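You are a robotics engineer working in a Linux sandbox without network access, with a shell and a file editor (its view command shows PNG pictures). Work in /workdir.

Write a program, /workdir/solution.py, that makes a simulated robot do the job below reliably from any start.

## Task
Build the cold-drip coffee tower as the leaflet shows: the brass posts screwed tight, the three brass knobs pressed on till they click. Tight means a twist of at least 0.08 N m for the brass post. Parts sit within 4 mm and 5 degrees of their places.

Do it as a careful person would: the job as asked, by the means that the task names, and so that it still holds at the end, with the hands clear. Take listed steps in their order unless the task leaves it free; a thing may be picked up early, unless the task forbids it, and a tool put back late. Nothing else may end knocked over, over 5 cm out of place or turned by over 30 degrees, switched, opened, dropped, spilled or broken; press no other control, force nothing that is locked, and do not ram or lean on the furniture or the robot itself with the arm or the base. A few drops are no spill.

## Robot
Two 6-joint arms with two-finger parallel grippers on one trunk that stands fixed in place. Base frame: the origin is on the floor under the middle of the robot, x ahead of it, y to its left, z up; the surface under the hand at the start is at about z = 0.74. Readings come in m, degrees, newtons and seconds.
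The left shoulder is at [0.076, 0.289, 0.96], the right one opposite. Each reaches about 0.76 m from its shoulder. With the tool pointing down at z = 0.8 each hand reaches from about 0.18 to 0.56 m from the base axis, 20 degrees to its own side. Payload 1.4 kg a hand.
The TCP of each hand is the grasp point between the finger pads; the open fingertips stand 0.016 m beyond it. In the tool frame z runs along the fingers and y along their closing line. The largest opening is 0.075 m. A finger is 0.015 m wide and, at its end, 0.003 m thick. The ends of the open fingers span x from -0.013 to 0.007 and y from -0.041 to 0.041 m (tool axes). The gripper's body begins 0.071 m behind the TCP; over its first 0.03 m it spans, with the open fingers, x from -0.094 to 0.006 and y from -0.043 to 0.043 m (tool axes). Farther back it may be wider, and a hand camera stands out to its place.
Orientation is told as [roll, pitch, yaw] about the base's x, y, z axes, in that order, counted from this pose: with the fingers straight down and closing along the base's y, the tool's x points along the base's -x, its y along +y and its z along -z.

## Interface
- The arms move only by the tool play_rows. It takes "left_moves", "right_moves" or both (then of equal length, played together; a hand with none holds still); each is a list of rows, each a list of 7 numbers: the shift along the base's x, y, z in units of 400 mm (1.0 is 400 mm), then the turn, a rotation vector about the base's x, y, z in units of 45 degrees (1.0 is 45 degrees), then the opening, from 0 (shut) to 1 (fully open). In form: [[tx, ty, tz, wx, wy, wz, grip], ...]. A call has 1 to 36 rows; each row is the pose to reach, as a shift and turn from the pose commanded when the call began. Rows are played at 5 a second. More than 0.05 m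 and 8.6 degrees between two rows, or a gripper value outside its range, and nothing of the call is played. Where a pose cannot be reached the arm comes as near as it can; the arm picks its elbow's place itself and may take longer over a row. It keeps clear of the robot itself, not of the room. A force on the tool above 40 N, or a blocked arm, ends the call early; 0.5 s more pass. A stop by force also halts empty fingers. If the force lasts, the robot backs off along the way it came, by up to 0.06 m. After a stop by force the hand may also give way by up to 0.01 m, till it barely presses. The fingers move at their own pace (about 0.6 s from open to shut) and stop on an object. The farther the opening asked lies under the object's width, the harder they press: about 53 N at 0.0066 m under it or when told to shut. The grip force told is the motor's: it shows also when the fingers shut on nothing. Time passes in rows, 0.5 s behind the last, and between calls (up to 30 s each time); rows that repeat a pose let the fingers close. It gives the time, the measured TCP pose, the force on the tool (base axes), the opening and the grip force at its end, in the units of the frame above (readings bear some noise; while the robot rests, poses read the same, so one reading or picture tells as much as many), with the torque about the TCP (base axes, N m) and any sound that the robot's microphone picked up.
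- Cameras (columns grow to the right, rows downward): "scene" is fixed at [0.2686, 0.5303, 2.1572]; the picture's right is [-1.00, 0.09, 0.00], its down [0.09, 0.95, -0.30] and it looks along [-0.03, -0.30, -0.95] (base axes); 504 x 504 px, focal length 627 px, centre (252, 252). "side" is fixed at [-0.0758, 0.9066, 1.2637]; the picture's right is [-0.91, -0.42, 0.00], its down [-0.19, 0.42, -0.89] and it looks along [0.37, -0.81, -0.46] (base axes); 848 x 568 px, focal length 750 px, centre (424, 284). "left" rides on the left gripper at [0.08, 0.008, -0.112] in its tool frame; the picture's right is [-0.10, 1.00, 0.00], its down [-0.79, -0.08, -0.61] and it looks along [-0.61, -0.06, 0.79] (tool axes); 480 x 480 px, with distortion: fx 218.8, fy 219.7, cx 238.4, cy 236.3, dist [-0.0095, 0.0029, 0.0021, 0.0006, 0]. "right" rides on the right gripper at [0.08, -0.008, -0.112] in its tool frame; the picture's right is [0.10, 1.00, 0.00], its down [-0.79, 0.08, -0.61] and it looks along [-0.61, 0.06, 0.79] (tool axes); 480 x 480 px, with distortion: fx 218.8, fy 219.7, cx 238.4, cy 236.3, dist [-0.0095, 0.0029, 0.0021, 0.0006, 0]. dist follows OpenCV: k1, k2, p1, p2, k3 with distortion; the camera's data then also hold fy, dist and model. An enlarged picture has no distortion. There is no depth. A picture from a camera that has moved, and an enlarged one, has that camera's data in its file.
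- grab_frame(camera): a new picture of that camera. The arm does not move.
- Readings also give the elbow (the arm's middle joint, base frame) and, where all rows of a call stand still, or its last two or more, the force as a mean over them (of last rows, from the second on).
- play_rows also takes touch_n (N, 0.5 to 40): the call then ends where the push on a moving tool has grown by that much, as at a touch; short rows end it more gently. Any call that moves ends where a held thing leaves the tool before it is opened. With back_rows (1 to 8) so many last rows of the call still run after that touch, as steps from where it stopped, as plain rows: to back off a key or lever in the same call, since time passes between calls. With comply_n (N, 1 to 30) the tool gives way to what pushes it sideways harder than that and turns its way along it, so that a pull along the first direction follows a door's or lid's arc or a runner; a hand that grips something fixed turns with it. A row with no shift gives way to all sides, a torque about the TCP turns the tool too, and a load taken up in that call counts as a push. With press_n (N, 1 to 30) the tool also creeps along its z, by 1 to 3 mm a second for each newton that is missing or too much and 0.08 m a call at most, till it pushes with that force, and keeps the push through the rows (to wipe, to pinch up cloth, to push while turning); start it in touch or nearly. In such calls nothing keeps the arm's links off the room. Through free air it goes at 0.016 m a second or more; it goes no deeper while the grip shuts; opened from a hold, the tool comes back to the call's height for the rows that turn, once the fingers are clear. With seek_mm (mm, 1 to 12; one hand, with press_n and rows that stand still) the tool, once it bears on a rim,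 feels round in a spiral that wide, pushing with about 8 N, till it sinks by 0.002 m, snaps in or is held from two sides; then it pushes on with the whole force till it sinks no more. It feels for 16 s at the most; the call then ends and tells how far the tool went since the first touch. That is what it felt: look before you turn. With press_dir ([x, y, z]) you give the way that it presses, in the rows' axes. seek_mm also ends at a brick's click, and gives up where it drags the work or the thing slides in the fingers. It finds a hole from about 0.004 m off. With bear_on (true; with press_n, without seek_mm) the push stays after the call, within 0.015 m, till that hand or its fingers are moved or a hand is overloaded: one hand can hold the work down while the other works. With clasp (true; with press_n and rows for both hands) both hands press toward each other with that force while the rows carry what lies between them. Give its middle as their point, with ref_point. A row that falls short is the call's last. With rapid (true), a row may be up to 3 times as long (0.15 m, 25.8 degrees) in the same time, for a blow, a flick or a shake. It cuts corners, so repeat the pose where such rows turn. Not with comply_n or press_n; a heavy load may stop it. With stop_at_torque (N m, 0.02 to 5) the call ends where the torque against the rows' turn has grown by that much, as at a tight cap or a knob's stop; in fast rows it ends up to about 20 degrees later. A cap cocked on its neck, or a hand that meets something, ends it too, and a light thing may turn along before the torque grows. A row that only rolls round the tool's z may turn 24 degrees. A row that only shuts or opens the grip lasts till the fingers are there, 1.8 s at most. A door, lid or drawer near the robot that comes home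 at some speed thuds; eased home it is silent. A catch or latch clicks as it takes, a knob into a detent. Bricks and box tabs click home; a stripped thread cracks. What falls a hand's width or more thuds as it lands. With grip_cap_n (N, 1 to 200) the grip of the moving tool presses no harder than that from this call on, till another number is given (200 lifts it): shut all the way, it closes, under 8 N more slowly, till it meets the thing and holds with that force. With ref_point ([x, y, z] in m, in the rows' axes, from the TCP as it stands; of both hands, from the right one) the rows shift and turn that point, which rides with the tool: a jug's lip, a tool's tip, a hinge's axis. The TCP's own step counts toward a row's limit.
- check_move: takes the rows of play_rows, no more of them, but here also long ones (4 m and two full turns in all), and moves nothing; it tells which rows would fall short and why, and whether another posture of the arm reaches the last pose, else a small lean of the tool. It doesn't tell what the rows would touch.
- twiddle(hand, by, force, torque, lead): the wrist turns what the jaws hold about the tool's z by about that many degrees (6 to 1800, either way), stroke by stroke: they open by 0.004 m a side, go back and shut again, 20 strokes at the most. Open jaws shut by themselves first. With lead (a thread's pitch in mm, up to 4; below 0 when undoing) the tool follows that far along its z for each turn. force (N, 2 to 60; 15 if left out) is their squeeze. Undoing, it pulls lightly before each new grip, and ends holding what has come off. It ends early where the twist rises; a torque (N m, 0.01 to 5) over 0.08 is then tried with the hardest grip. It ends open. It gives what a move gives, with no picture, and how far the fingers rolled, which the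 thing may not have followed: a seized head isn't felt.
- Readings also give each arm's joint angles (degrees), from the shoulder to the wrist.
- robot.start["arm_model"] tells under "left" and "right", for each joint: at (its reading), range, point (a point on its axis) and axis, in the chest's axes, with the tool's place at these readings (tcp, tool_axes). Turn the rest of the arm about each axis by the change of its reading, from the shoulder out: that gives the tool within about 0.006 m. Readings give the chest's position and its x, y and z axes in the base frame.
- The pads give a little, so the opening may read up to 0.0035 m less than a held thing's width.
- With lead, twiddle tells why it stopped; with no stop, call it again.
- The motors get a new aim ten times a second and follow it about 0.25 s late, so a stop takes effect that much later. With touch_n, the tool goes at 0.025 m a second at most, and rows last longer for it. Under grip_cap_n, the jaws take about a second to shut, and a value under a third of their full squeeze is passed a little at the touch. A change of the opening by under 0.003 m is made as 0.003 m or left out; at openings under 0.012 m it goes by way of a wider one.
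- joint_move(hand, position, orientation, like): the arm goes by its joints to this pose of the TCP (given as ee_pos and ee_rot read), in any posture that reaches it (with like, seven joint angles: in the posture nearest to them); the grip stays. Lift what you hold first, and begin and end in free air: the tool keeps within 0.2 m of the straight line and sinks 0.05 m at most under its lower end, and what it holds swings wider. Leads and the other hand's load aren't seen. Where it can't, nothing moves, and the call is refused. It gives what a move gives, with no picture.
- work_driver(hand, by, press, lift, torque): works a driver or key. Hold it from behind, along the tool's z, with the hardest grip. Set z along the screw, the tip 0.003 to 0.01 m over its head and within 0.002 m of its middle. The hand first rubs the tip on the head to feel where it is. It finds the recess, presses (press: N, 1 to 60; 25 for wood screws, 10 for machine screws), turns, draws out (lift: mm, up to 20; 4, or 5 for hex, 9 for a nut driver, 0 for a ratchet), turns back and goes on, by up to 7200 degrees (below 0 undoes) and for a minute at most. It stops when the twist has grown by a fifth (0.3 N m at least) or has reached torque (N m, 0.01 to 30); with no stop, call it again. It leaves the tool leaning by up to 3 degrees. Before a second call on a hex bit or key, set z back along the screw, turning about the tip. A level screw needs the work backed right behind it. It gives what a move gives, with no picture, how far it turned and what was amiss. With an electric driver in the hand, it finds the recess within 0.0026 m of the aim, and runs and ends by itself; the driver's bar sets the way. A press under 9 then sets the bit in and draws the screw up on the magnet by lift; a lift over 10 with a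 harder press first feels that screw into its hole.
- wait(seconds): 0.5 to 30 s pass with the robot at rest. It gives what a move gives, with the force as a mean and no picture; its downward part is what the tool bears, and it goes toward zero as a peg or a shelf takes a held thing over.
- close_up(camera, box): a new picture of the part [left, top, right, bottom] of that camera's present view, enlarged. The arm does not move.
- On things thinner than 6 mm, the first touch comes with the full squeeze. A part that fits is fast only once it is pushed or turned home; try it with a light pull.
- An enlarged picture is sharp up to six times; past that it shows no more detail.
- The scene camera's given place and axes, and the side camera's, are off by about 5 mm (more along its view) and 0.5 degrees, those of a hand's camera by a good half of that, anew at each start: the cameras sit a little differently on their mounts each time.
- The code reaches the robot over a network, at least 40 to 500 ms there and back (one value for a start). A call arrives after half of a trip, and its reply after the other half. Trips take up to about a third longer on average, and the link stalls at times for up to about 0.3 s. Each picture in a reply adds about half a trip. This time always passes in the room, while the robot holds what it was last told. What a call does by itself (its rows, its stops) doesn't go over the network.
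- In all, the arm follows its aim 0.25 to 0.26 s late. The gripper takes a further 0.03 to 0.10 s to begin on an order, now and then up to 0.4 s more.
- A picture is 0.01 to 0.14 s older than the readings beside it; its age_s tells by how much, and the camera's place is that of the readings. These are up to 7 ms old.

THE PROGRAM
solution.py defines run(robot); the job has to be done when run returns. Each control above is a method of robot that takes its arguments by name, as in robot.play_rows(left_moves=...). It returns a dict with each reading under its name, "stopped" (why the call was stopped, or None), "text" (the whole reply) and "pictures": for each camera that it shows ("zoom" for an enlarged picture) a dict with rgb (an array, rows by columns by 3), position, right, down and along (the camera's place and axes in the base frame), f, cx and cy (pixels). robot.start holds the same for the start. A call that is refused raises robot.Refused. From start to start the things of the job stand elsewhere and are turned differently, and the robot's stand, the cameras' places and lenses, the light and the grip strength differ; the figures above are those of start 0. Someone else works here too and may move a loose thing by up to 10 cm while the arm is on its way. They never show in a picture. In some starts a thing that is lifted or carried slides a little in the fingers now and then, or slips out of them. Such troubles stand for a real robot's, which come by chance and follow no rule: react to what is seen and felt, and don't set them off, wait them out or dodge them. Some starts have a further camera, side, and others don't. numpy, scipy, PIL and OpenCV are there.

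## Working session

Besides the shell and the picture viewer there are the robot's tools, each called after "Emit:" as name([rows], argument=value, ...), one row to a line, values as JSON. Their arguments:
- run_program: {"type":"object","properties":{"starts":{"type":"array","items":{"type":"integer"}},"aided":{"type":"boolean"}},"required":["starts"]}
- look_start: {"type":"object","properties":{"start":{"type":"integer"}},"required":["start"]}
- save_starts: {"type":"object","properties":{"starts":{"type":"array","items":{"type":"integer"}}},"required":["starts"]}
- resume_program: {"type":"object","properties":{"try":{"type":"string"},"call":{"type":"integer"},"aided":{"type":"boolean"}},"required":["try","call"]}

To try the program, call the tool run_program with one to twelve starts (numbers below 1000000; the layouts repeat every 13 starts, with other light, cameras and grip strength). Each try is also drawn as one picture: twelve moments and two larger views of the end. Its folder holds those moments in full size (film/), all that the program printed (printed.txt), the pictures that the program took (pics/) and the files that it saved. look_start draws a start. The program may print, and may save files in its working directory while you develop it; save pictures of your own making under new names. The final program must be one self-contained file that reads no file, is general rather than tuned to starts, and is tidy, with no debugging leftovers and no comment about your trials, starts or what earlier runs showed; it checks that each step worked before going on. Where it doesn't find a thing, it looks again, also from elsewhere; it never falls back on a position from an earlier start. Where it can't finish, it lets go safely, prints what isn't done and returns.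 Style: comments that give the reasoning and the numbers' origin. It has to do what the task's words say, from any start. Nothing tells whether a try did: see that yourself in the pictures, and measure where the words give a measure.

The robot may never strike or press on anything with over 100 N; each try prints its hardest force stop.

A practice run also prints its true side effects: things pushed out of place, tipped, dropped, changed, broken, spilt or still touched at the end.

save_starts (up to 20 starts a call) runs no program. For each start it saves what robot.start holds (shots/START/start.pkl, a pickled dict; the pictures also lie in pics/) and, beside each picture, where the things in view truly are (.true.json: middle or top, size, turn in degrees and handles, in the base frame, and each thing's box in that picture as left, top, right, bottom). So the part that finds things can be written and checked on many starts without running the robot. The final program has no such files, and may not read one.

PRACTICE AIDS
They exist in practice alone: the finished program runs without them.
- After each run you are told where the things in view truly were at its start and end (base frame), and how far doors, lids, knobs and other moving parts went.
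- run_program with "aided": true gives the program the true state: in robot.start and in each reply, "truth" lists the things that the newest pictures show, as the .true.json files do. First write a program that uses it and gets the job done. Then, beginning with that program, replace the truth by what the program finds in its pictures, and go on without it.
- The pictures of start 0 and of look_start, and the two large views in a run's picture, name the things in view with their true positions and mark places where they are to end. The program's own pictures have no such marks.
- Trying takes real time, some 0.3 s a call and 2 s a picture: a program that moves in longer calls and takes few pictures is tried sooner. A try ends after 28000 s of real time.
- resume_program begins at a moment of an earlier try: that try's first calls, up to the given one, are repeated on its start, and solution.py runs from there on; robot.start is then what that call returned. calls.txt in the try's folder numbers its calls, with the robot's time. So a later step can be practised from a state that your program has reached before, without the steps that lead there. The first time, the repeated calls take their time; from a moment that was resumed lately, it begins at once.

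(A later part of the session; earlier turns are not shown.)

```bash
cd /workdir; sed -n 330,730p src/f_job.py
```

```text
    def survey(self, hands=True, tower=False):
        """Find all loose parts anew, and the tower if asked.  Gives the cameras' sights."""
        cameras = [self.scene_sights(), *map(self.hand_sights, self.arms * hands)]
        DUMP(self, f'cams{self.surveys}', [[(v.rgb, v.focal, v.centre, v.pose, p) for v, p in c] for c in cameras])
        self.surveys += hands
        wanted, self.loose = self.lacking(), []
        if self.pending:
            wanted[self.pending.kind] -= 1
            self.loose.append(self.pending)
        wanted, taken = ({self.tower_kind(): 1, **wanted}, []) if tower else (wanted, self.things())
        finds = weigh(cameras, wanted, taken, self.stands, self.fallen, self.vain)
        for kind, T in choose(finds, wanted, taken, 0.22):
            LOG('found', kind.name, (T @ kind.centre)[:3, 3] * 1e3, 'lean %.0f yaw %.0f' % (lean_of(T) / DEG, np.arctan2(T[1, 2], T[0, 2]) / DEG * kind.tumbled(T)), [(round(t[0], 2), bool(t[3].cover)) for t in finds if t[1] is T])
            if kind.name != "base":
                self.loose.append(Part(kind, T))
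            else:  # its corners look alike; each keeps its number
                yaw = 0 if self.base is None else yaw_of(self.base)
                self.base = upright(T[:3, 3], yaw + wrap(yaw_of(T) - yaw, BASE.period))
        return cameras

    def calibrate(self, arm):
        """Learn the arm's errors from pictures of the base, taken in postures that differ widely."""
        sightings, fingers, arm.errors = [], None, 0 * arm.errors
        for yaw, tilt, distance in ((0, 15, 0.27), (-50, 5, 0.24), (50, 5, 0.24), (25, 32, 0.22), (-25, 32, 0.3),
                                    (0, 0, 0.2), (-65, 20, 0.22), (65, 20, 0.22), (0, 45, 0.24)):
            # The base shows 23 degrees above the picture's middle, clear of the fingers.
            more, back = (grid.ravel() for grid in np.mgrid[0:31:10, 0:0.17:0.02])
            camera = tool_pose(self.base[:3, 3], arm.bearing(self.base[:3, 3]) + yaw * DEG, (tilt + more) * DEG)
            camera = camera @ pose(rotation=arm.mount[:3, :3]) @ pose(np.outer(distance + back, (0, 0.39, -0.92)))
            if not self.visit(arm, camera @ inv(arm.mount)):
                continue
            if fingers is None:
                view, shape = arm.look(apply(arm.tool(), [(0, -0.06, 0.02), (0, 0.06, -0.03)])), finger_shape(arm.width)
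                view.cover, shape.solids = [], []
                fingers = view.find(shape, inv(arm.mount), 8 * MM, np.diag(np.repeat([3 * MM, 0.2 * DEG], 3)))
            doubt = 1.0 if len(sightings) < 3 else 0.3
            view = arm.look(outline(BASE, self.base, 0.04 * doubt))
            expected, leeway = inv(view.pose) @ self.base, doubt * np.diag(np.repeat([0.015, 3 * DEG], 3))
            fit = view.find(BASE.shape, expected, 0.05 * doubt, leeway, self.cover(view.pose), count=5)
            # A hand that is 6 degrees off shifts the base's corners by 8 mm, so edges are sought that far.
            fit = max([fit, *(view.refine(BASE.shape, fit.T @ upright(yaw=turn * DEG), leeway, self.cover(view.pose),
                                          (8, 6, 4, 3, 2, 1, 0.6, 0.4), expected) for turn in (-5, 0, 5))],
                      key=lambda other: other.score)
            if fit.score > 0.6:
                sightings.append((arm.q + arm.play, fit, self.base))
                arm.calibrate(sightings, fingers)
        if len(sightings) < 4:
            arm.errors = 0 * arm.errors
            self.vain.append((0, self.base, BASE))
            raise TowerLost(f"the {arm.side} hand's camera does not find the base")
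        LOG('calibrated', arm.side, arm.errors[:3] * 1e3, arm.errors[3:9] / DEG, arm.errors[9:15] * U6, arm.errors[15:])
        q = np.array([sighting[0] for sighting in sightings])
        return (arm.tool(q) - arm.chain(q)[0])[:, :3, 3].mean(0)

    def get_ready(self):
        """Calibrate both arms on the base, then find the parts."""
        self.base = None
        for hands in (False, True):
            if self.base is None:
                self.survey(hands, tower=True)
        if self.base is None:
            raise TowerLost("the base is not to be seen")
        # The readings are right on average, so their mean error is the scene camera's.
        self.shift = np.mean([self.calibrate(arm) for arm in self.arms], axis=0) * (1, 1, 0)
        cameras = self.survey()
        again = choose(detect(cameras[0], {BASE: 1}, [], self.stands), {BASE: 1}, [], 0.45)
        if any(apart(T, self.base) > 6 * MM for _, T in again):
            self.vain.clear()  # or a shelf was taken for it, as its own place had been ruled out
            raise TowerLost("the base was moved during the calibration")
        self.stands = stand_heights(cameras, [T[:3, 3] for _, T in self.things()])
        self.rack = [part.T[:3, 3] for part in self.loose if part.kind.post]
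        self.area = ConvexHull([T[:2, 3] for _, T in self.things()]).equations

    def cover(self, camera, without=None, frame=False):
        """What may hide things from a camera, in its axes; the tower's frame only if asked."""
        things = [(kind.bulk, T) for k, (kind, T) in enumerate(self.things(without))
                  if (frame or k >= len(self.built) or kind.name in INSETS) and apart(T, camera) < 0.4]
        return [(shape, inv(camera) @ T) for shape, T in [*things, (DECK, pose(self.shift))]]

    def share(self, arm, part, tool):
        """How much of a part the hand's camera sees from a pose."""
        camera = tool @ arm.mount
        return arm.lens.uncovered(apply(inv(camera) @ part.T, part.kind.hull), self.cover(camera, part, True)).mean()

    def vantages(self, arm, part, least):
        """Poses that show more than the share `least` of a part, the easiest first."""
        centre = (part.T @ part.kind.centre)[:3, 3]
        tools = np.vstack([tool_pose(centre, YAWS[::2], tilt) @ pose(-back * UP)
                           for tilt in WIDE_TILTS[6:-5:3] for back in (0.07, 0.13)])
        cost = self.room(arm).ease(arm, tools, 0.0, opening_for(part.width()), 0.0)
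        return (tools[k] for k in np.argsort(cost) if cost[k] < 3 and self.share(arm, part, tools[k]) > least)

    def check_found(self, part, score):
        if score < 0.35:
            self.vain.append((score, part.T, part.kind))
            self.fallen.add(part.kind)
            self.pending = None
            raise Lost(f"the {part.kind.name} is not where it was")

    def study(self, part):
        """Fit a fallen post from two sides, as one picture tells its height and lean but poorly."""
        kind, centre = part.kind, (part.T @ part.kind.centre)[:3, 3]
        if part.studied or not (kind.post and part.lean()):
            return
        arm = min(self.arms, key=lambda arm: norm(arm.shoulder - centre))
        tools = np.reshape(list(self.vantages(arm, part, 0.5)), (-1, 4, 4))
        self.check_found(part, len(tools))
        rays = unit((tools @ arm.mount)[:, :3, 3] - centre)
        crossing = np.minimum(abs(cross(rays[:, None], rays) @ part.T[:3, 2]), 0.7)  # 45 degrees are enough
        views = []
        for k in divmod(crossing.argmax(), len(tools)):
            self.travel(arm, tools[k], opening_for(part.width()))
            views.append(arm.look(centre + 0.11 * np.vstack([BALL, -BALL])))
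        table = table_tint(views, *centre[:2])

        def fit_at(T):
            merits, leeway = [], leeway_of(kind, 0.015, 0.01, 8 * DEG, 8 * DEG, T)
            for view in views:
                fit = view.find(kind.shape, inv(view.pose) @ T, 0.025, leeway, self.cover(view.pose, part, True), 2)
                T, leeway = view.pose @ fit.T, fit.widened(1.2 * MM, 0.5 * DEG)  # the arm's errors differ by posture
                colour = likeness(tints_at(view, apply(T, kind.probes), table), kind.look(T).colour).mean() / 0.25
                merits.append(fit.score * min(colour, 1))
            return min(merits) * any(vacant(view, kind, T, self.things(part)) for view in views), T
        sights = [(view, np.array([[*centre[:2], TABLE]])) for view in views]
        starts = [find[1] for find in detect(sights, {kind: 1}, self.things(part), self.stands, {kind}, centre[:2])]
        thick = pose(0.4 * kind.height * UP)  # the middle of its thick part
        for _ in range(2):
            score, T = max(map(fit_at, [part.T, *starts]), key=lambda fit: fit[0])
            starts = [T, T @ thick @ pose(rotation=rot((np.pi, 0, 0))) @ inv(thick)]  # and then end for end
        [SNAP(view, [(kind.shape, inv(view.pose) @ T, self.cover(view.pose, part, True))], f'study {score:.2f}') for view in views]
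        LOG('STUDY', kind.name, round(score, 2), (T @ kind.centre)[:3, 3] * 1e3, 'lean %.0f yaw %.0f' % (lean_of(T) / DEG, np.arctan2(T[1, 2], T[0, 2]) / DEG), 'crossing %.2f' % crossing.max())
        self.check_found(part, score)
        part.T, part.studied = T, True

    def locate(self, arm, part):
        """A loose part's pose as the hand's camera sees it now."""
        kind, doubted = part.kind, part.kind in self.fallen and part is not self.pending
        reach = 0.03 if doubted else 0.015
        view = arm.look(outline(kind, part.T, reach))
        cover = self.cover(view.pose, part, frame=True)

        def fit_at(T):
            if kind.tumbled(T):  # it may lean on something
                leeway = leeway_of(kind, reach, 4 * MM, 3 * DEG, 7 * DEG, T)
            else:  # a post may stand on the rack or on the table
                leeway = leeway_of(kind, reach, 3 * MM + (kind.floor - TABLE) / 3, 0.25 * DEG + lean_of(T) / 4, T=T)
            return view.find(kind.look(T).shape, inv(view.pose) @ T, reach, leeway, cover, count=4)
        fit = fit_at(part.T)
        # From afar the ends of a tumbled part are easily mixed up, and a lying knob passes for a standing one.
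        if (part.lean() or doubted and kind is KNOB) and not part.studied:
            spot = pose((*(part.T @ kind.centre)[:2, 3], TABLE))
            yaws = np.arctan2(part.T[1, 2], part.T[0, 2]) + YAWS[::18 if part.lean() else 3]
            others = [fit_at(spot @ T) for T in [np.eye(4), *kind.tumbles(yaws)]]
            fit = max([fit, *others], key=lambda other: other.score + 0.02 * (other is fit))
        T = view.pose @ fit.T
        SNAP(view, [(kind.look(T).shape, fit.T, cover)], f'locate {kind.name} {fit.score:.2f}')
        LOG('locate', kind.name, round(fit.score, 2), offset(part.T, T) * U6)
        self.check_found(part, fit.score)
        return levelled(T) if lean_of(T) < 4 * DEG else T

    def sight_tower(self, arm, at, close=None):
        """The tower's pose as the hand's camera sees it round the place `at`.  A wide
        picture tells the distance; a `close` one, if given, sharpens the rest."""
        view = arm.look(apply(self.base, np.vstack([circle(0.08, at[2] + dz, 12)[0] for dz in (-0.02, 0.02)])))
        shape, cover = self.tower_shape(), self.cover(view.pose)

        def fit_at(yaw, reach):
            return view.find(shape, inv(view.pose) @ self.base @ upright(yaw=yaw), reach,
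                             leeway_of(BASE, reach / 2, lean=0.4 * DEG), cover)
        fit, usual = fit_at(0.0, 10 * MM), 0.7 - 0.012 * len(self.built)  # the taller, the more edges are faint
        if fit.score < usual:  # the base is loose, and may have turned or slid
            again = max((fit_at(yaw, 0.03) for yaw in DEG * np.arange(-15, 16, 5)), key=lambda other: other.score)
            LOG('  again', round(fit.score, 2), round(again.score, 2), offset(fit.T, again.T) * U6)
            fit = again if again.score > fit.score + 0.04 else fit
        tower = view.pose @ fit.T
        SNAP(view, [(shape, fit.T, cover)], f'tower {fit.score:.2f}')
        LOG(f'  tower {fit.score:.2f} {offset(self.base @ pose(at), tower @ pose(at)) * U6}')
        if fit.score < usual - 0.17:
            raise TowerLost("the tower is not where it was")
        if close:
            fit = close.refine(shape, inv(close.pose) @ tower, 2 * fit.leeway, self.cover(close.pose), (1, 0.6, 0.4))
            LOG(f'   close {fit.score:.2f} {offset(tower @ pose(at), close.pose @ fit.T @ pose(at))[:3] * 1e3}')
            tower = close.pose @ fit.T
        self.base = levelled(tower @ pose(at[2] * UP), TABLE)
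        return tower

    def sight_held(self, *points):
        """Fit the held part anew in a picture that also takes in `points`."""
        hold, kind = self.held, self.held.part.kind
        arm = hold.arm
        if hold.empty():
            raise Lost(f"the {kind.name} has slipped from the fingers")
        if arm.width < hold.width - 6 * MM:
            LOG('!! HANGS')
            hold.hang()
        view = arm.look(np.vstack([outline(kind, arm.tool() @ hold.H, 6 * MM), *points]))
        taken, leeway = inv(arm.mount) @ hold.taken, hold.leeway()
        cover = [(DECK, inv(view.pose) @ pose(self.shift))]
        fit = view.find(hold.shape, taken, 6 * MM, leeway, cover)
        if fit.score < 0.45 or norm(inv(leeway) @ offset(taken, fit.T)) > 3:  # it has slid a little
            again = view.find(hold.shape, taken, 20 * MM, 4 * leeway, cover, count=6)
            if again.score > max(fit.score - 0.02, 0.45):
                fit, hold.taken = again, arm.mount @ again.T
        if fit.score < 0.6:  # or far; a chance match among so many may win by up to 0.1
            again = max((view.refine(hold.shape, inv(arm.mount) @ H, 2 * leeway, cover) for H in hold.slips()),
                        key=lambda other: other.score)
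            if again.score > fit.score + 0.14:
                LOG('!! SLID', round(fit.score, 2), round(again.score, 2), offset(fit.T, again.T) * U6)
                fit, hold.taken = again, arm.mount @ again.T
        hold.H, hold.part.T = arm.mount @ fit.T, view.pose @ fit.T
        SNAP(view, [(hold.shape, fit.T, cover)], f'held {fit.score:.2f}')
        LOG('  held', kind.name, round(fit.score, 2), offset(hold.taken, hold.H) * U6, 'w %.1f' % (arm.width * 1e3))
        return view

    def sight_seated(self, view, kind, seat, cover):
        """Fit a part near its seat; pins and holes leave it little play."""
        play = 1.5 * MM if kind.name in INSETS else 0.7 * MM
        return view.find(kind.shape, inv(view.pose) @ seat, 8 * MM, leeway_of(kind, play, 3 * MM, 1.5 * DEG), cover)

    # Planning

    def approach(self, kind, grasp):
        """How far above its seat a part is brought in; the carafe comes down between the posts."""
        return 0.13 if kind.name == "carafe" else max(HANDLING[kind].entry + 0.02, rise_of(kind, grasp))

    def options(self, part):
        """All ways to take a part: (cost, arm, family of grasps, its easiest)."""
        kind, T, found = part.kind, part.T, []
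        support = max(apply(T, kind.hull)[:, 2].min(), TABLE) + 3 * MM  # heights are known to about so much
        for arm in self.arms:
            room = self.room(arm, part)
            for extra, family in part.grasps():
                cost = room.ease(arm, T @ family, rise_of(kind, family[0], T), opening_for(part.width()), support)
                cost += (family[:, 2, 1] / 0.2) ** 2  # for a skew
                found.append((cost.min() + extra, arm, family, family[cost.argmin()]))
        return found

    def plan(self, part, later=None, spots=None):
        """The easiest way to bring a part toward its place: (cost, arm, grasp in the part's axes, poses
        on the table to put it down and take it anew, or None).  With `later`, the job as it will stand
        then, the part is only to be put where it will be handy, at one of these `spots` or any."""
        spots = self.free_spots(part) if spots is None else spots
        if part.lean():
            return self.plan_righting(part, spots)
        kind, handling, options, then = part.kind, HANDLING[part.kind], self.options(part), later or self
        seat = self.base @ pose(then.places(kind)[0])
        support = seat[2, 3] + handling.entry * (not kind.plate)
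        rooms = {(job, arm): job.room(arm, part) for job in {self, then} for arm in self.arms}
        puts = [rooms[then, arm].ease(arm, seat @ family, self.approach(kind, grasp), handling.release, support).min()
                for _, arm, family, grasp in options]
        plans = [(np.inf if later else take + put, arm, grasp, None)
                 for (take, arm, _, grasp), put in zip(options, puts)]
        if min(plan[0] for plan in plans) > 2 and len(spots):
            takes = [option[0] for option in options]
            there = {job: [rooms[job, arm].ease(arm, spots[:, None] @ family, rise_of(kind, grasp),
                                                opening_for(handling.width), TABLE).min(1)
                           if take < min(takes) + 3 or put < min(puts) + 3 else np.full(len(spots), np.inf)
                           for (take, arm, family, grasp), put in zip(options, puts)] for job in {self, then}}
            onward = np.min([cost + put for cost, put in zip(there[then], puts)], axis=0) + 1.5  # for the regrasp
            plans += [(take + min(cost + onward), arm, grasp, rests(kind, spots[np.argmin(cost + onward)]))
                      for (take, arm, _, grasp), cost in zip(options, there[self])]
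        return min(plans, key=lambda plan: plan[0])

    def plan_righting(self, part, spots):
        """The same for a part that has tumbled.  The hand pitches it by a right angle or so and
        puts it down; failing that it only lays it where, and the way round, that will be easy."""
        kind, lean = part.kind, part.lean()
        goals = [(90 * DEG, 0)] if lean > 160 * DEG else [(0.0, 0), (RIGHTING[kind][2], 0.5)]
        rooms, plans, lays = {arm: self.room(arm, part) for arm in self.arms}, [(np.inf, None, None, None)], []

        def put(arm, H, lean):
            """The cost of each pose at the spots; they serve as well to take it from."""
            rest, poses = kind.resting(lean), rests(kind, spots, lean)
            if apply(rest @ inv(H), finger_points(0))[:, 2].min() < MM:
                return np.full(poses.shape[:2], np.inf)
            return rooms[arm].ease(arm, poses @ inv(H), rise_of(kind, inv(H), rest), opening_for(part.width()),
                                   TABLE, apply(H, kind.body))
        if not len(spots):
            return plans[0]
        onward = np.inf
        for take, arm, family, grasp in self.options(part):
            H = squared(grasp if take < np.inf else family[len(family) // 2], part.T)
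            cost, goal = min(((put(arm, H, goal) + extra, goal) for goal, extra in goals), key=lambda way: way[0].min())
            plans.append((take + cost.min(), arm, grasp, rests(kind, spots[cost.min(1).argmin()], goal)))
            lays.append((take + 3, arm, grasp, put(arm, H, lean)))
            onward = np.minimum(onward, lays[-1][3] + cost.min())
        poses = rests(kind, spots, lean).reshape(-1, 1, 4, 4)
        plans += [(take + np.min(cost + onward), arm, grasp, poses[np.argmin(cost + onward)])
                  for take, arm, grasp, cost in lays]
        return min(plans, key=lambda plan: plan[0])

    def free_spots(self, part, shunned=None):
        """Poses on bare table, well apart, amid the places where the parts stood, and far from a `shunned` pose."""
        grid, radius = cell_points(5).reshape(-1, 3), part.kind.radius
        grid = grid[(grid[:, :2] @ self.area[:, :2].T + self.area[:, 2]).max(1) < -radius / 2]
        bare = np.uint8(self.room(self.arms[0], part).heights < TABLE + MM)
        free = np.minimum(CELL * cv2.distanceTransform(bare, cv2.DIST_L2, 3)[cell(grid)],
                          norm(grid - self.base[:3, 3], axis=1) - BASE.radius) - radius
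        if shunned is not None:
            free *= norm((grid - shunned[:3, 3])[:, :2], axis=1) > 0.17 + part.kind.extent(part.T)
        spots, spacing = [], max(0.06, 5 * CELL * np.sqrt(np.sum(free > 0.015) / 16))  # to make 16 or so
        while free.max() > 0.015:
            spots.append(grid[free.argmax()])
            free[norm(grid - spots[-1], axis=1) < spacing] = 0
        # A shelf may find room nowhere but where it lay.
        return upright(np.array(spots), yaw_of(part.T) * part.kind.plate) if spots else levelled(part.home, TABLE)[None]

    # Handling

    def descend(self, arm, goal, rise):
        """Take the open hand straight down to `goal` from `rise` above it."""
        arm.vet(goal)
        arm.settle(raised(goal, rise), PAD, 1.5 * MM, tries=5)
        arm.move(goal, 0.06)

    def grip(self, arm, goal, part, force):
        """Settle the open hand at `goal` and close it on a part."""
        error = arm.settle(goal, PAD, 1.0 * MM, height=0.7, tries=6)
        error > 1.5 * MM and LOG('  settle', error * 1e3)
        if error > 5 * MM:
            arm.barred.append(arm.q)
            raise Trouble(f"the fingers do not get round the {part.kind.name}")
        arm.grip(0, grip_cap_n=force)
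        STATUS(arm, '  gripped')
        if abs(arm.width - part.width()) > 5 * MM:
            raise Trouble(f"the fingers did not get the {part.kind.name}")

    def pick(self, part, later=None, spots=None):
        """Take a part up.  Gives the poses to put it down at, if it cannot go straight to its place."""
        kind, handling = part.kind, HANDLING[part.kind]
        self.study(part)
        for _ in range(4):
            cost, arm, grasp, poses = self.plan(part, later, spots)
            if cost == np.inf:  # it, or what is in the way, may have been seen wrongly
                self.vain += [(0, part.T, kind)] * bool(part.lean())
                raise Lost(f"no grasp of the {kind.name} suits both its places")
            LOG('PICK', kind.name, arm.side, 'cost %.2f tilt %.0f' % (cost, np.arcsin(-(part.T @ grasp)[2, 0]) / DEG), part.T[:3, 3] * 1e3, 'lean %.0f' % (lean_of(part.T) / DEG), '' if poses is None else 'to lean %.0f' % (lean_of(poses[0]) / DEG))
            rise = rise_of(kind, grasp, part.T)
            above = raised(part.T @ grasp, rise)
            seen = self.share(arm, part, above)
            seen < 0.8 and LOG('  share', seen)
            viewpoint = above if seen > 0.5 else next(self.vantages(arm, part, seen + 0.4), above)
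            self.travel(arm, viewpoint, opening_for(part.width()))
            before, part.T = part.T, self.locate(arm, part)
            if apart(before, part.T) < 8 * MM and norm(offset(before, part.T)[3:]) < 8 * DEG:
                break
        else:
            raise Trouble(f"the {kind.name} is seen differently each time")
        part.studied = False  # the fingers may shift it
        if viewpoint is not above:
            self.travel(arm, raised(part.T @ grasp, rise))
        self.descend(arm, part.T @ grasp, rise)
        self.grip(arm, part.T @ grasp, part, handling.grip)
        H = inv(arm.tool()) @ part.T
        if kind.plate:
            H[1, 3] = inv(grasp)[1, 3]  # the closing pads bring it to their middle
        else:
            H = squared(inv(H), part.T)
        self.held, self.pending, part.screwed, arm.load = Hold(arm, part, H), None, 0.0, handling.weight
        on_table = not part.lean() and part.T[2, 3] < TABLE + RACK_TOP / 2
        arm.move(raised(arm.tool(), rise), 0.05)
        STATUS(arm, '  lifted')
        self.sight_held()
        # What has slid far hangs by its top and would soon fall, so it goes back where it stood.
        # Not so a post from the rack: it has length to spare.
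        if on_table and offset(H, self.held.H)[2] < -12 * MM:
            self.set_down(levelled(part.T, TABLE)[None])
            raise Trouble(f"the {kind.name} slid in the fingers")
        return poses

    def set_down(self, poses):
        """Put the held part on the table, at the easiest of these poses."""
        hold = self.held
        arm, part, kind = hold.arm, hold.part, hold.part.kind
        self.sight_held()
        rise = max(map(hold.rise, poses[::max(len(poses) - 1, 1)]), default=0)
        cost = self.room(arm, part).ease(arm, poses @ inv(hold.H), rise, opening_for(hold.width), TABLE,
                                         apply(hold.H, kind.body) if hold.lean else NO_LOAD)
        if cost.min(initial=np.inf) == np.inf:
            raise Trouble(f"there is no room to put the {kind.name} down")
        spot = poses[cost.argmin()]
        LOG('SET DOWN', kind.name, spot[:3, 3] * 1e3, cost.min(), 'tilt %.0f' % (np.arcsin(-(spot @ inv(hold.H))[2, 0]) / DEG))
        self.travel(arm, raised(spot @ inv(hold.H), rise))
        self.sight_held()
        goal, foot = spot @ inv(hold.H), hold.H[:3, 3]
        arm.vet(goal)
        arm.move(raised(goal, 8 * MM), 0.06)
        arm.settle(raised(goal, 6 * MM), foot, 1.5 * MM, tries=4)
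        arm.move(raised(goal, -6 * MM), 0.015)  # heights are known to about 4 mm
        T = arm.tool() @ hold.H
        STATUS(arm, f'  set {offset(spot, T) * U6}')
        if not hold.lean or lean_of(T) < RIGHTING[kind][2] + 12 * DEG:  # it falls upright about its lowest point
            low = kind.hull[apply(T, kind.hull)[:, 2].argmin()]
            T = levelled(upright(apply(T, low), yaw_of(T)) @ pose(-low), TABLE)
        self.let_go(T, opening_for(hold.width))

    def put_aside(self, shunned=None):
        """Put the held part down anywhere, upright or else as it rested."""
        hold, spots = self.held, self.free_spots(self.held.part, shunned)
        self.set_down(np.stack([rests(hold.part.kind, spots, lean) for lean in {0.0, hold.lean}]).reshape(-1, 4, 4))
```

```bash
cd /workdir; sed -n 730,1090p src/f_job.py
```

```text
    def aim(self, seat):
        """The tool pose that puts the held part on `seat` (tower axes)."""
        hold, at = self.held, seat[:3, 3]
        kind = hold.part.kind
        view = self.sight_held(apply(self.base @ seat, circle(kind.radius + 8 * MM, 0, 12)[0]))
        goal = self.sight_tower(hold.arm, at, view) @ seat
        below, its_place = self.built[-1]
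        if kind.name in ("screen", "lid"):  # they go into a part that has play itself
            cover = [(kind.bulk, inv(view.pose) @ hold.part.T), (self.tower_shape(), inv(view.pose) @ goal @ inv(seat))]
            fit = self.sight_seated(view, below, goal @ pose(its_place - at), cover)
            LOG('  into', below.name, round(fit.score, 2), offset(goal @ pose(its_place - at), view.pose @ fit.T) * U6)
            goal[:2, 3] += 0.7 * (apply(view.pose @ fit.T, at - its_place) - goal[:3, 3])[:2]
        return goal @ inv(hold.H)

    def insert(self, at):
        """Bring the held part to its place `at` in the tower."""
        hold = self.held
        arm, kind = hold.arm, hold.part.kind
        handling, approach = HANDLING[kind], self.approach(kind, inv(hold.H))
        seats = rests(kind, pose(at))
        cost = self.room(arm, hold.part).ease(arm, self.base @ seats @ inv(hold.H), approach, handling.release,
                                              TABLE + at[2] + handling.entry * (not kind.plate))
        if cost.min() == np.inf:
            raise Trouble(f"the {kind.name} cannot be set in as it is held")
        seat = seats[cost.argmin()]
        self.travel(arm, raised(self.base @ seat @ inv(hold.H), approach))
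        self.sight_held()
        self.sight_tower(arm, at + 0.1 * UP * (kind.name == "carafe"))
        arm.vet(self.base @ seat @ inv(hold.H))
        arm.move(raised(self.base @ seat @ inv(hold.H), handling.entry + 7 * MM), 0.06)
        for out, side in SEARCH:
            goal = self.aim(seat)
            ahead = arm.bearing(goal[:3, 3])
            if self.lower(goal, out * heading(ahead) + side * heading(ahead + 90 * DEG)):
                return
            arm.move(raised(goal, handling.entry + 5 * MM), 0.04)
        raise Trouble(f"the {kind.name} does not go in")

    def lower(self, goal, aside):
        """One go at bringing the held part down to its seat.  The push stays at a few
        newtons: more would bend the wrist aside, drag the tower or turn the part in the pads."""
        arm, kind, foot = self.held.arm, self.held.part.kind, self.held.H[:3, 3]
        handling = HANDLING[kind]

        def over():
            return apply(arm.tool(), foot) - apply(goal, foot)
        # It starts from where the shoulder's arc meets the entry 3 mm farther down.
        arc = arm.jacobian(arm.q, foot)[:3, 1]
        start = pose(aside + 3 * MM * arc / arc[2]) @ raised(goal, handling.entry)
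        if arm.settle(start, foot, lever=0.06 if kind.plate else 0.005, tries=8) > 4 * MM:
            LOG('!! in the way', over() * 1e3)
            return False  # something is in the way
        LOG('  land', (over() - arc / arc[2] * (over()[2] - handling.entry)) @ upright(yaw=arm.bearing(goal[:3, 3]))[:3, :3] * 1e3)
        for depth in (8 * MM, 13 * MM):
            arm.nod(foot, handling.entry - depth - over()[2])
            LOG('   dip', over() @ upright(yaw=arm.bearing(goal[:3, 3]))[:3, :3] * 1e3)
            if over()[2] < handling.entry - 3 * MM:
                break
        else:
            return False
        push = 0.0
        while (here := over())[2] > handling.rest + 1.5 * MM and push < 4:
            # A pin leads a slim part; the others have play and are steered to the middle.
            stay = pose(here * (1, 1, 0) * (kind.count > 1))
            arm.move(raised(stay @ goal, max(here[2] - 8 * MM, handling.rest - 2 * MM)), 0.015, push=push)
            STATUS(arm, f'   down {push} {over() @ upright(yaw=arm.bearing(goal[:3, 3]))[:3, :3] * 1e3}')
            if over()[2] > here[2] - 1.2 * MM:
                push += 2.5 if over()[2] > handling.rest + 3 * MM else np.inf
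        return over()[2] < min(handling.rest + 3 * MM, handling.entry - 2.5 * MM)

    def press(self, arm, heard):
        """Push the gripped knob straight down, harder step by step, till more snaps than `heard` are heard."""
        q, start = arm.q, arm.tool()
        for push in range(8, 37, 2):  # the pads hold about 28 N, which takes a command of 36
            if arm.snaps > heard or abs(arm.command - arm.q).max() > BLOCKED or not arm.trace([q] * 2, push=push):
                break
            STATUS(arm, f'  push {push:.0f} lag {abs(arm.command - arm.q).max() / DEG:.1f} {(arm.tool() - start)[:3, 3] * 1e3}')
        arm.move(raised(start, -MM))
        return arm.snaps > heard

    def press_home(self, part, at):
        """Take a knob that stands on its pin anew and press it, in a posture in which the
        soft wrist has a short lever, or two of its joints share it."""
        opening, options = opening_for(part.width()), []
        for arm in self.arms:
            room = self.room(arm, part)
            for tilt in DEG * np.arange(0, 61, 2.5):
                tools = pose(at) @ grasps(KNOB, tilt, 5 * MM)[0]
                weakness = np.maximum(34 - arm.strength(arm.solve(self.base @ tools)[0]), 0)
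                cost = room.ease(arm, self.base @ tools, 0.025, opening, TABLE + at[2]) + weakness / 2 + tilt ** 2
                options.append((cost.min(), arm, tools[cost.argmin()]))
        cost, arm, tool = min(options, key=lambda option: option[0])
        if cost == np.inf:
            raise Trouble("neither hand can press the knob")
        LOG('PRESS HOME', arm.side, cost, np.arcsin(-tool[2, 0]) / DEG)
        self.travel(arm, raised(self.base @ tool, 0.025), opening)
        goal = self.sight_tower(arm, at) @ tool
        self.descend(arm, goal, 0.025)
        self.grip(arm, goal, part, HANDLING[KNOB].grip)
        snapped = self.press(arm, arm.snaps)
        if not snapped:
            arm.barred.append(arm.q)
        arm.grip(opening)
        arm.move(raised(goal, 0.025), 0.05)
        return snapped, arm

    def let_go(self, T, opening):
        """Open the hand over a part that rests at T, and rise clear of it."""
        hold, self.held = self.held, None
        rise = hold.rise(hold.arm.tool() @ hold.H)
        hold.arm.load, hold.part.T = 0.0, T
        hold.arm.grip(opening)
        hold.arm.move(raised(hold.arm.tool(), rise), 0.06)

    def sits(self, arm, at):
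        """Whether the pending part sits at its place; till it is fast it may stand 5 mm proud."""
        part, kind = self.pending, self.pending.kind
        view = arm.look(outline(kind, self.base @ pose(at), 0.012))
        tower = self.sight_tower(arm, at + kind.height / 2 * UP, view)
        cover = [(self.tower_shape(), inv(view.pose) @ tower)]
        fit = self.sight_seated(view, kind, tower @ pose(at), cover)
        if fit.score < 0.35:  # it may lie askew
            fit = view.find(kind.shape, inv(view.pose) @ tower @ pose(at), 0.02,
                            leeway_of(kind, 6 * MM, 8 * MM, 8 * DEG), cover, count=6)
        off = offset(tower @ pose(at), view.pose @ fit.T)
        SNAP(view, [(kind.shape, fit.T, cover)], f'inspect {fit.score:.2f}')
        LOG('INSPECT', kind.name, round(fit.score, 2), off * U6)
        again, part.missed = part.missed, fit.score < 0.35
        if part.missed:  # it is given up only after a second look
            self.pending = None if again else part
            raise (Lost if again else Trouble)(f"the {kind.name} is not seen in the tower")
        part.T = self.base @ pose(at) @ nudge(off)
        return norm(off[:2]) < 3.5 * MM and abs(off[2]) < (3 if part.fast else 8) * MM and norm(off[3:]) < 4 * DEG

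    def tighten(self, part, at):
        """Screw a standing brass post down, clockwise, stroke by stroke."""
        opening, options = opening_for(part.width()), []
        for arm in self.arms:
            room, post = self.room(arm, part), levelled(self.base @ pose(at))
            post = upright(post[:3, 3], arm.bearing(post[:3, 3]) + np.pi)
            for tilt in TILTS:
                family = grasps(BRASS_POST, tilt, 0.062)[0]
                easy = room.ease(arm, post @ family, 0.065, opening, TABLE) < 2
                runs = np.flatnonzero(np.diff(np.r_[0, easy, 0])).reshape(-1, 2)
                # Best are strokes of up to half a turn, a slight tilt, and the arm that is there.
                merit = (arm is self.last) - 8 * abs(tilt - 10 * DEG)
                options += [(min(b - a, 19) + merit, arm, tilt, yaw_of(post) + YAWS[[b - 1, a]])
                            for a, b in runs if b - a > 3]
        if not options:
            raise Trouble("neither hand can turn the brass post")
        _, arm, tilt, (first, last) = max(options, key=lambda option: option[0])
        LOG('TIGHTEN', arm.side, tilt / DEG, (first - last) / DEG)
        grasp = grasps(BRASS_POST, tilt, 0.062)[0][0]

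        def at_post(tower, yaw):
            return upright(apply(tower, at + 2 * MM * UP), yaw) @ grasp
        self.travel(arm, raised(at_post(self.base, first), 0.065), opening)
        tower = self.sight_tower(arm, at + 0.03 * UP)
        self.descend(arm, at_post(tower, first), 0.065)
        steps = np.linspace(0, last - first, 2 + int((first - last) / (7.5 * DEG)))[1:]
        tight, most = False, part.screwed + 2400 * DEG
        while part.screwed < most:
            tower = self.sight_tower(arm, at + 0.03 * UP)
            self.grip(arm, at_post(tower, first), part, 30)
            start, centre = arm.tool(), apply(arm.tool(), PAD)
            path = arm.solve(raised(turned(start, centre, steps), steps / (2 * np.pi) * MM))[0]
            # The thread has four turns.  Toward its end the twist is read every 30, then
            # every 15 degrees, as going on with a tight post would turn the loose base.
            done = 0
            while done < len(path):
                piece = path[done:][:2 if part.screwed > 1370 * DEG else 4 if part.screwed > 950 * DEG else None]
                arm.trace(piece, push=1.0)
                done, part.screwed = done + len(piece), part.screwed + abs(steps[0]) * len(piece)
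                STATUS(arm, f'  stroke {part.screwed / DEG:.0f} lag {(arm.command - arm.q) / DEG}')
                if arm.moment[2] > 0.15:
                    break
            # Friction adds 0.08 N m to the reading, rarely 0.14.  So 0.18 in a second,
            # short turn with a firmer grip proves the 0.08 asked for.
            if arm.moment[2] > 0.13 or part.screwed > 1300 * DEG:
                arm.send([arm.command], grip_cap_n=45)
                arm.trace(arm.solve(turned(arm.tool(), centre, DEG * np.array([-2, -4])))[0], push=1.0)
                STATUS(arm, f'  proof lag {(arm.command - arm.q) / DEG}')
                tight = arm.moment[2] > 0.18
            arm.grip(opening)
            if tight:
                break
            back = np.linspace(first + steps[done - 1], first, 2 + len(steps) // 2)[1:]
            arm.trace(arm.solve(at_post(tower, back))[0], rapid=True)
        arm.move(raised(arm.tool(), 0.065), 0.06)
        return tight, arm

    # The steps

    def clear_ahead(self):
        """Move the parts that the grown tower would put out of reach, while it is still low."""
        for part in self.loose:
            later, earlier = copy(self), list(HANDLING)[:list(HANDLING).index(part.kind)]
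            later.built = self.built + [(kind, at) for kind in earlier for at in self.places(kind)]
            later.loose = [other for other in self.loose if other.kind not in earlier]
            then, now = (min(option[0] for option in job.options(part)) for job in (later, self))
            then > 1.5 and LOG('ahead', part.kind.name, then, now)
            if then > max(now + 1.5, 2.2) and self.plan(part, later)[0] < np.inf:
                self.set_down(self.pick(part, later))

    def make_room(self, part):
        """Move one of the things that keep the hands from a part, or from the spots to take it anew at."""
        def cost(others):
            job = copy(self)
            job.loose = [part, *others]
            return job.plan(part)[0]
        # A cost of 6 is a gap of about 2 mm, one of 2 a gap of 4 mm or so.  A short part that has
        # tumbled is placed less exactly than that, and the fingers would tip its neighbour over.
        bare, harmless, blocking = cost([]), [], []
        limit = bare + (2 if part.lean() and not part.kind.post else 6)
        if self.plan(part)[0] <= limit:
            return
        # On a table thought bare they are put back, the farthest first; the order varies after each survey.
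        luck = np.random.default_rng(self.surveys)
        for other in sorted(self.loose, key=lambda other: luck.uniform(0, 0.1) - apart(other.T, part.T)):
            if other is not part:
                (harmless if cost([*harmless, other]) < limit else blocking).append(other)
        LOG('BLOCKING', limit, [(other.kind.name, other.T[:2, 3] * 1e3) for other in blocking])
        for other in blocking:
            spots = self.free_spots(other)
            costs = np.array([cost([*harmless, Part(other.kind, spot)]) for spot in spots])
            for good in (spots[costs < bare + 1.5], spots[costs < limit]):
                if self.plan(other, self, good)[0] < np.inf:
                    return self.set_down(self.pick(other, self, good))

    def bring(self, kind, at):
        """Fetch a part of this kind and let go of it at its place.  Gives the arm."""
        parts = [self.pending] if self.pending else [part for part in self.loose if part.kind is kind]
        if not parts:
            self.vain.clear()  # one of those places may have been right after all
            raise Lost(f"no {kind.name} is to be seen")
        cost, part = min(((self.plan(part)[0], part) for part in parts), key=lambda choice: choice[0])
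        self.study(part)
        if (cost > 6 or part.lean()) and not self.pending:
            self.make_room(part)
        for _ in range(5):
            poses = self.pick(part)
            if poses is None:
                break
            self.set_down(poses)
        else:
            raise Trouble(f"the {kind.name} cannot be brought to the tower")
        arm = self.last = self.held.arm
        heard = arm.snaps
        self.insert(at)
        self.pending = part
        if kind is KNOB:
            part.fast = self.press(arm, heard)
        self.let_go(self.base @ pose(at), HANDLING[kind].release)
        return arm

    def return_to(self, at):
        """Bring a hand over the pending part, to look at it.  Gives the arm."""
        part = self.pending
        part.T = self.base @ pose(at)
        cost, arm, _, grasp = min(self.options(part), key=lambda option: option[0])
        if cost == np.inf:
            raise Trouble(f"neither hand gets to the {part.kind.name}")
        self.travel(arm, raised(part.T @ grasp, rise_of(part.kind, grasp)), opening_for(part.width()))
        return arm

    def fit_part(self, kind, at):
        """One step of the leaflet, or what a setback has left of it."""
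        if not (self.pending and self.sits(self.return_to(at), at)):
            if not self.sits(self.bring(kind, at), at):
                raise Trouble(f"the {kind.name} does not sit right")
        part = self.pending
        if not part.fast:
            part.fast, arm = (self.tighten if kind is BRASS_POST else self.press_home)(part, at)
            if not (self.sits(arm, at) and part.fast):
                part.fast = False
                raise Trouble(f"the {kind.name} does not get fast")
        self.loose.remove(part)
        self.built.append((kind, at))
        self.pending = None

    def free_hands(self, trouble=None):
        """After a setback: draw the hand back, and put down what it still holds."""
        hold = self.held
        if hold and hold.empty():
            part, self.held, hold.arm.load = hold.part, None, 0.0
            self.fallen.add(part.kind)
            # What falls from just over its place may well have landed on it.
            seat = self.base @ pose(self.places(part.kind)[0])
            if part.kind is self.due() and apart(hold.arm.tool() @ hold.H, seat) < 0.015:
                self.pending = part
            else:
                self.loose.remove(part)
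        for arm in self.arms:
            if not self.parked(arm):
                arm.relax()
                if arm.opening == 0 and not self.held:
                    arm.grip(min(arm.width + 9 * MM, FULL))
                if self.room(arm).clearance(arm, arm.q, arm.width) < 0.02:
                    arm.move(raised(arm.tool(), 0.065), 0.05)
        if self.held:
            self.pending = None
            self.put_aside(self.base if isinstance(trouble, TowerLost) else None)  # it may stand anywhere near

    def persist(self, step):
        """Do a step; after a setback put things in order and try again, twelve times in all."""
        trouble, doubt = None, None
        for _ in range(12):
            try:
                if trouble or self.held:
                    self.free_hands(trouble)
                if doubt and self.area is not None:
                    self.fallen.add(self.due())
                    self.survey(tower=isinstance(doubt, TowerLost))
                doubt = None
                return step()
            except (Trouble, self.robot.Refused, LinAlgError) as error:
                LOG('!! SETBACK', repr(error))
                print(f"Setback: {error}.")
                trouble = error
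                if isinstance(error, Lost) and not isinstance(doubt, TowerLost):
                    doubt = error
        raise trouble

    def work(self):
        for arm in self.arms:
            arm.jump(arm.solve(self.parking(arm))[0])
        self.persist(self.get_ready)
        with suppress(Trouble):  # it only makes later steps easier
            self.persist(self.clear_ahead)
        self.build()

    def build(self):
        while kind := self.due():
            CHECKPOINT(self, f'{len(self.built):02d}')
            at = self.places(kind)[0]
            self.persist(lambda: self.fit_part(kind, at))

    def leave(self):
        """End with empty hands, clear of the tower."""
        try:
            self.persist(lambda: (self.free_hands(), *map(self.park, self.arms)))
        except Exception as error:
            print(f"The hands could not be cleared: {error}.")


def run(robot):
    job = Job(robot)
    try:
        job.work()
    except Exception as error:  # whatever it was, the hands must still let go
        print(f"Stopped: {error}.")
    job.leave()
    lacking = job.lacking()
    left = ", ".join(f"{lacking[kind]} x {kind.name}" for kind in HANDLING if kind in lacking)
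    print(f"Not done: {left}." if left else "The tower is built.")
```

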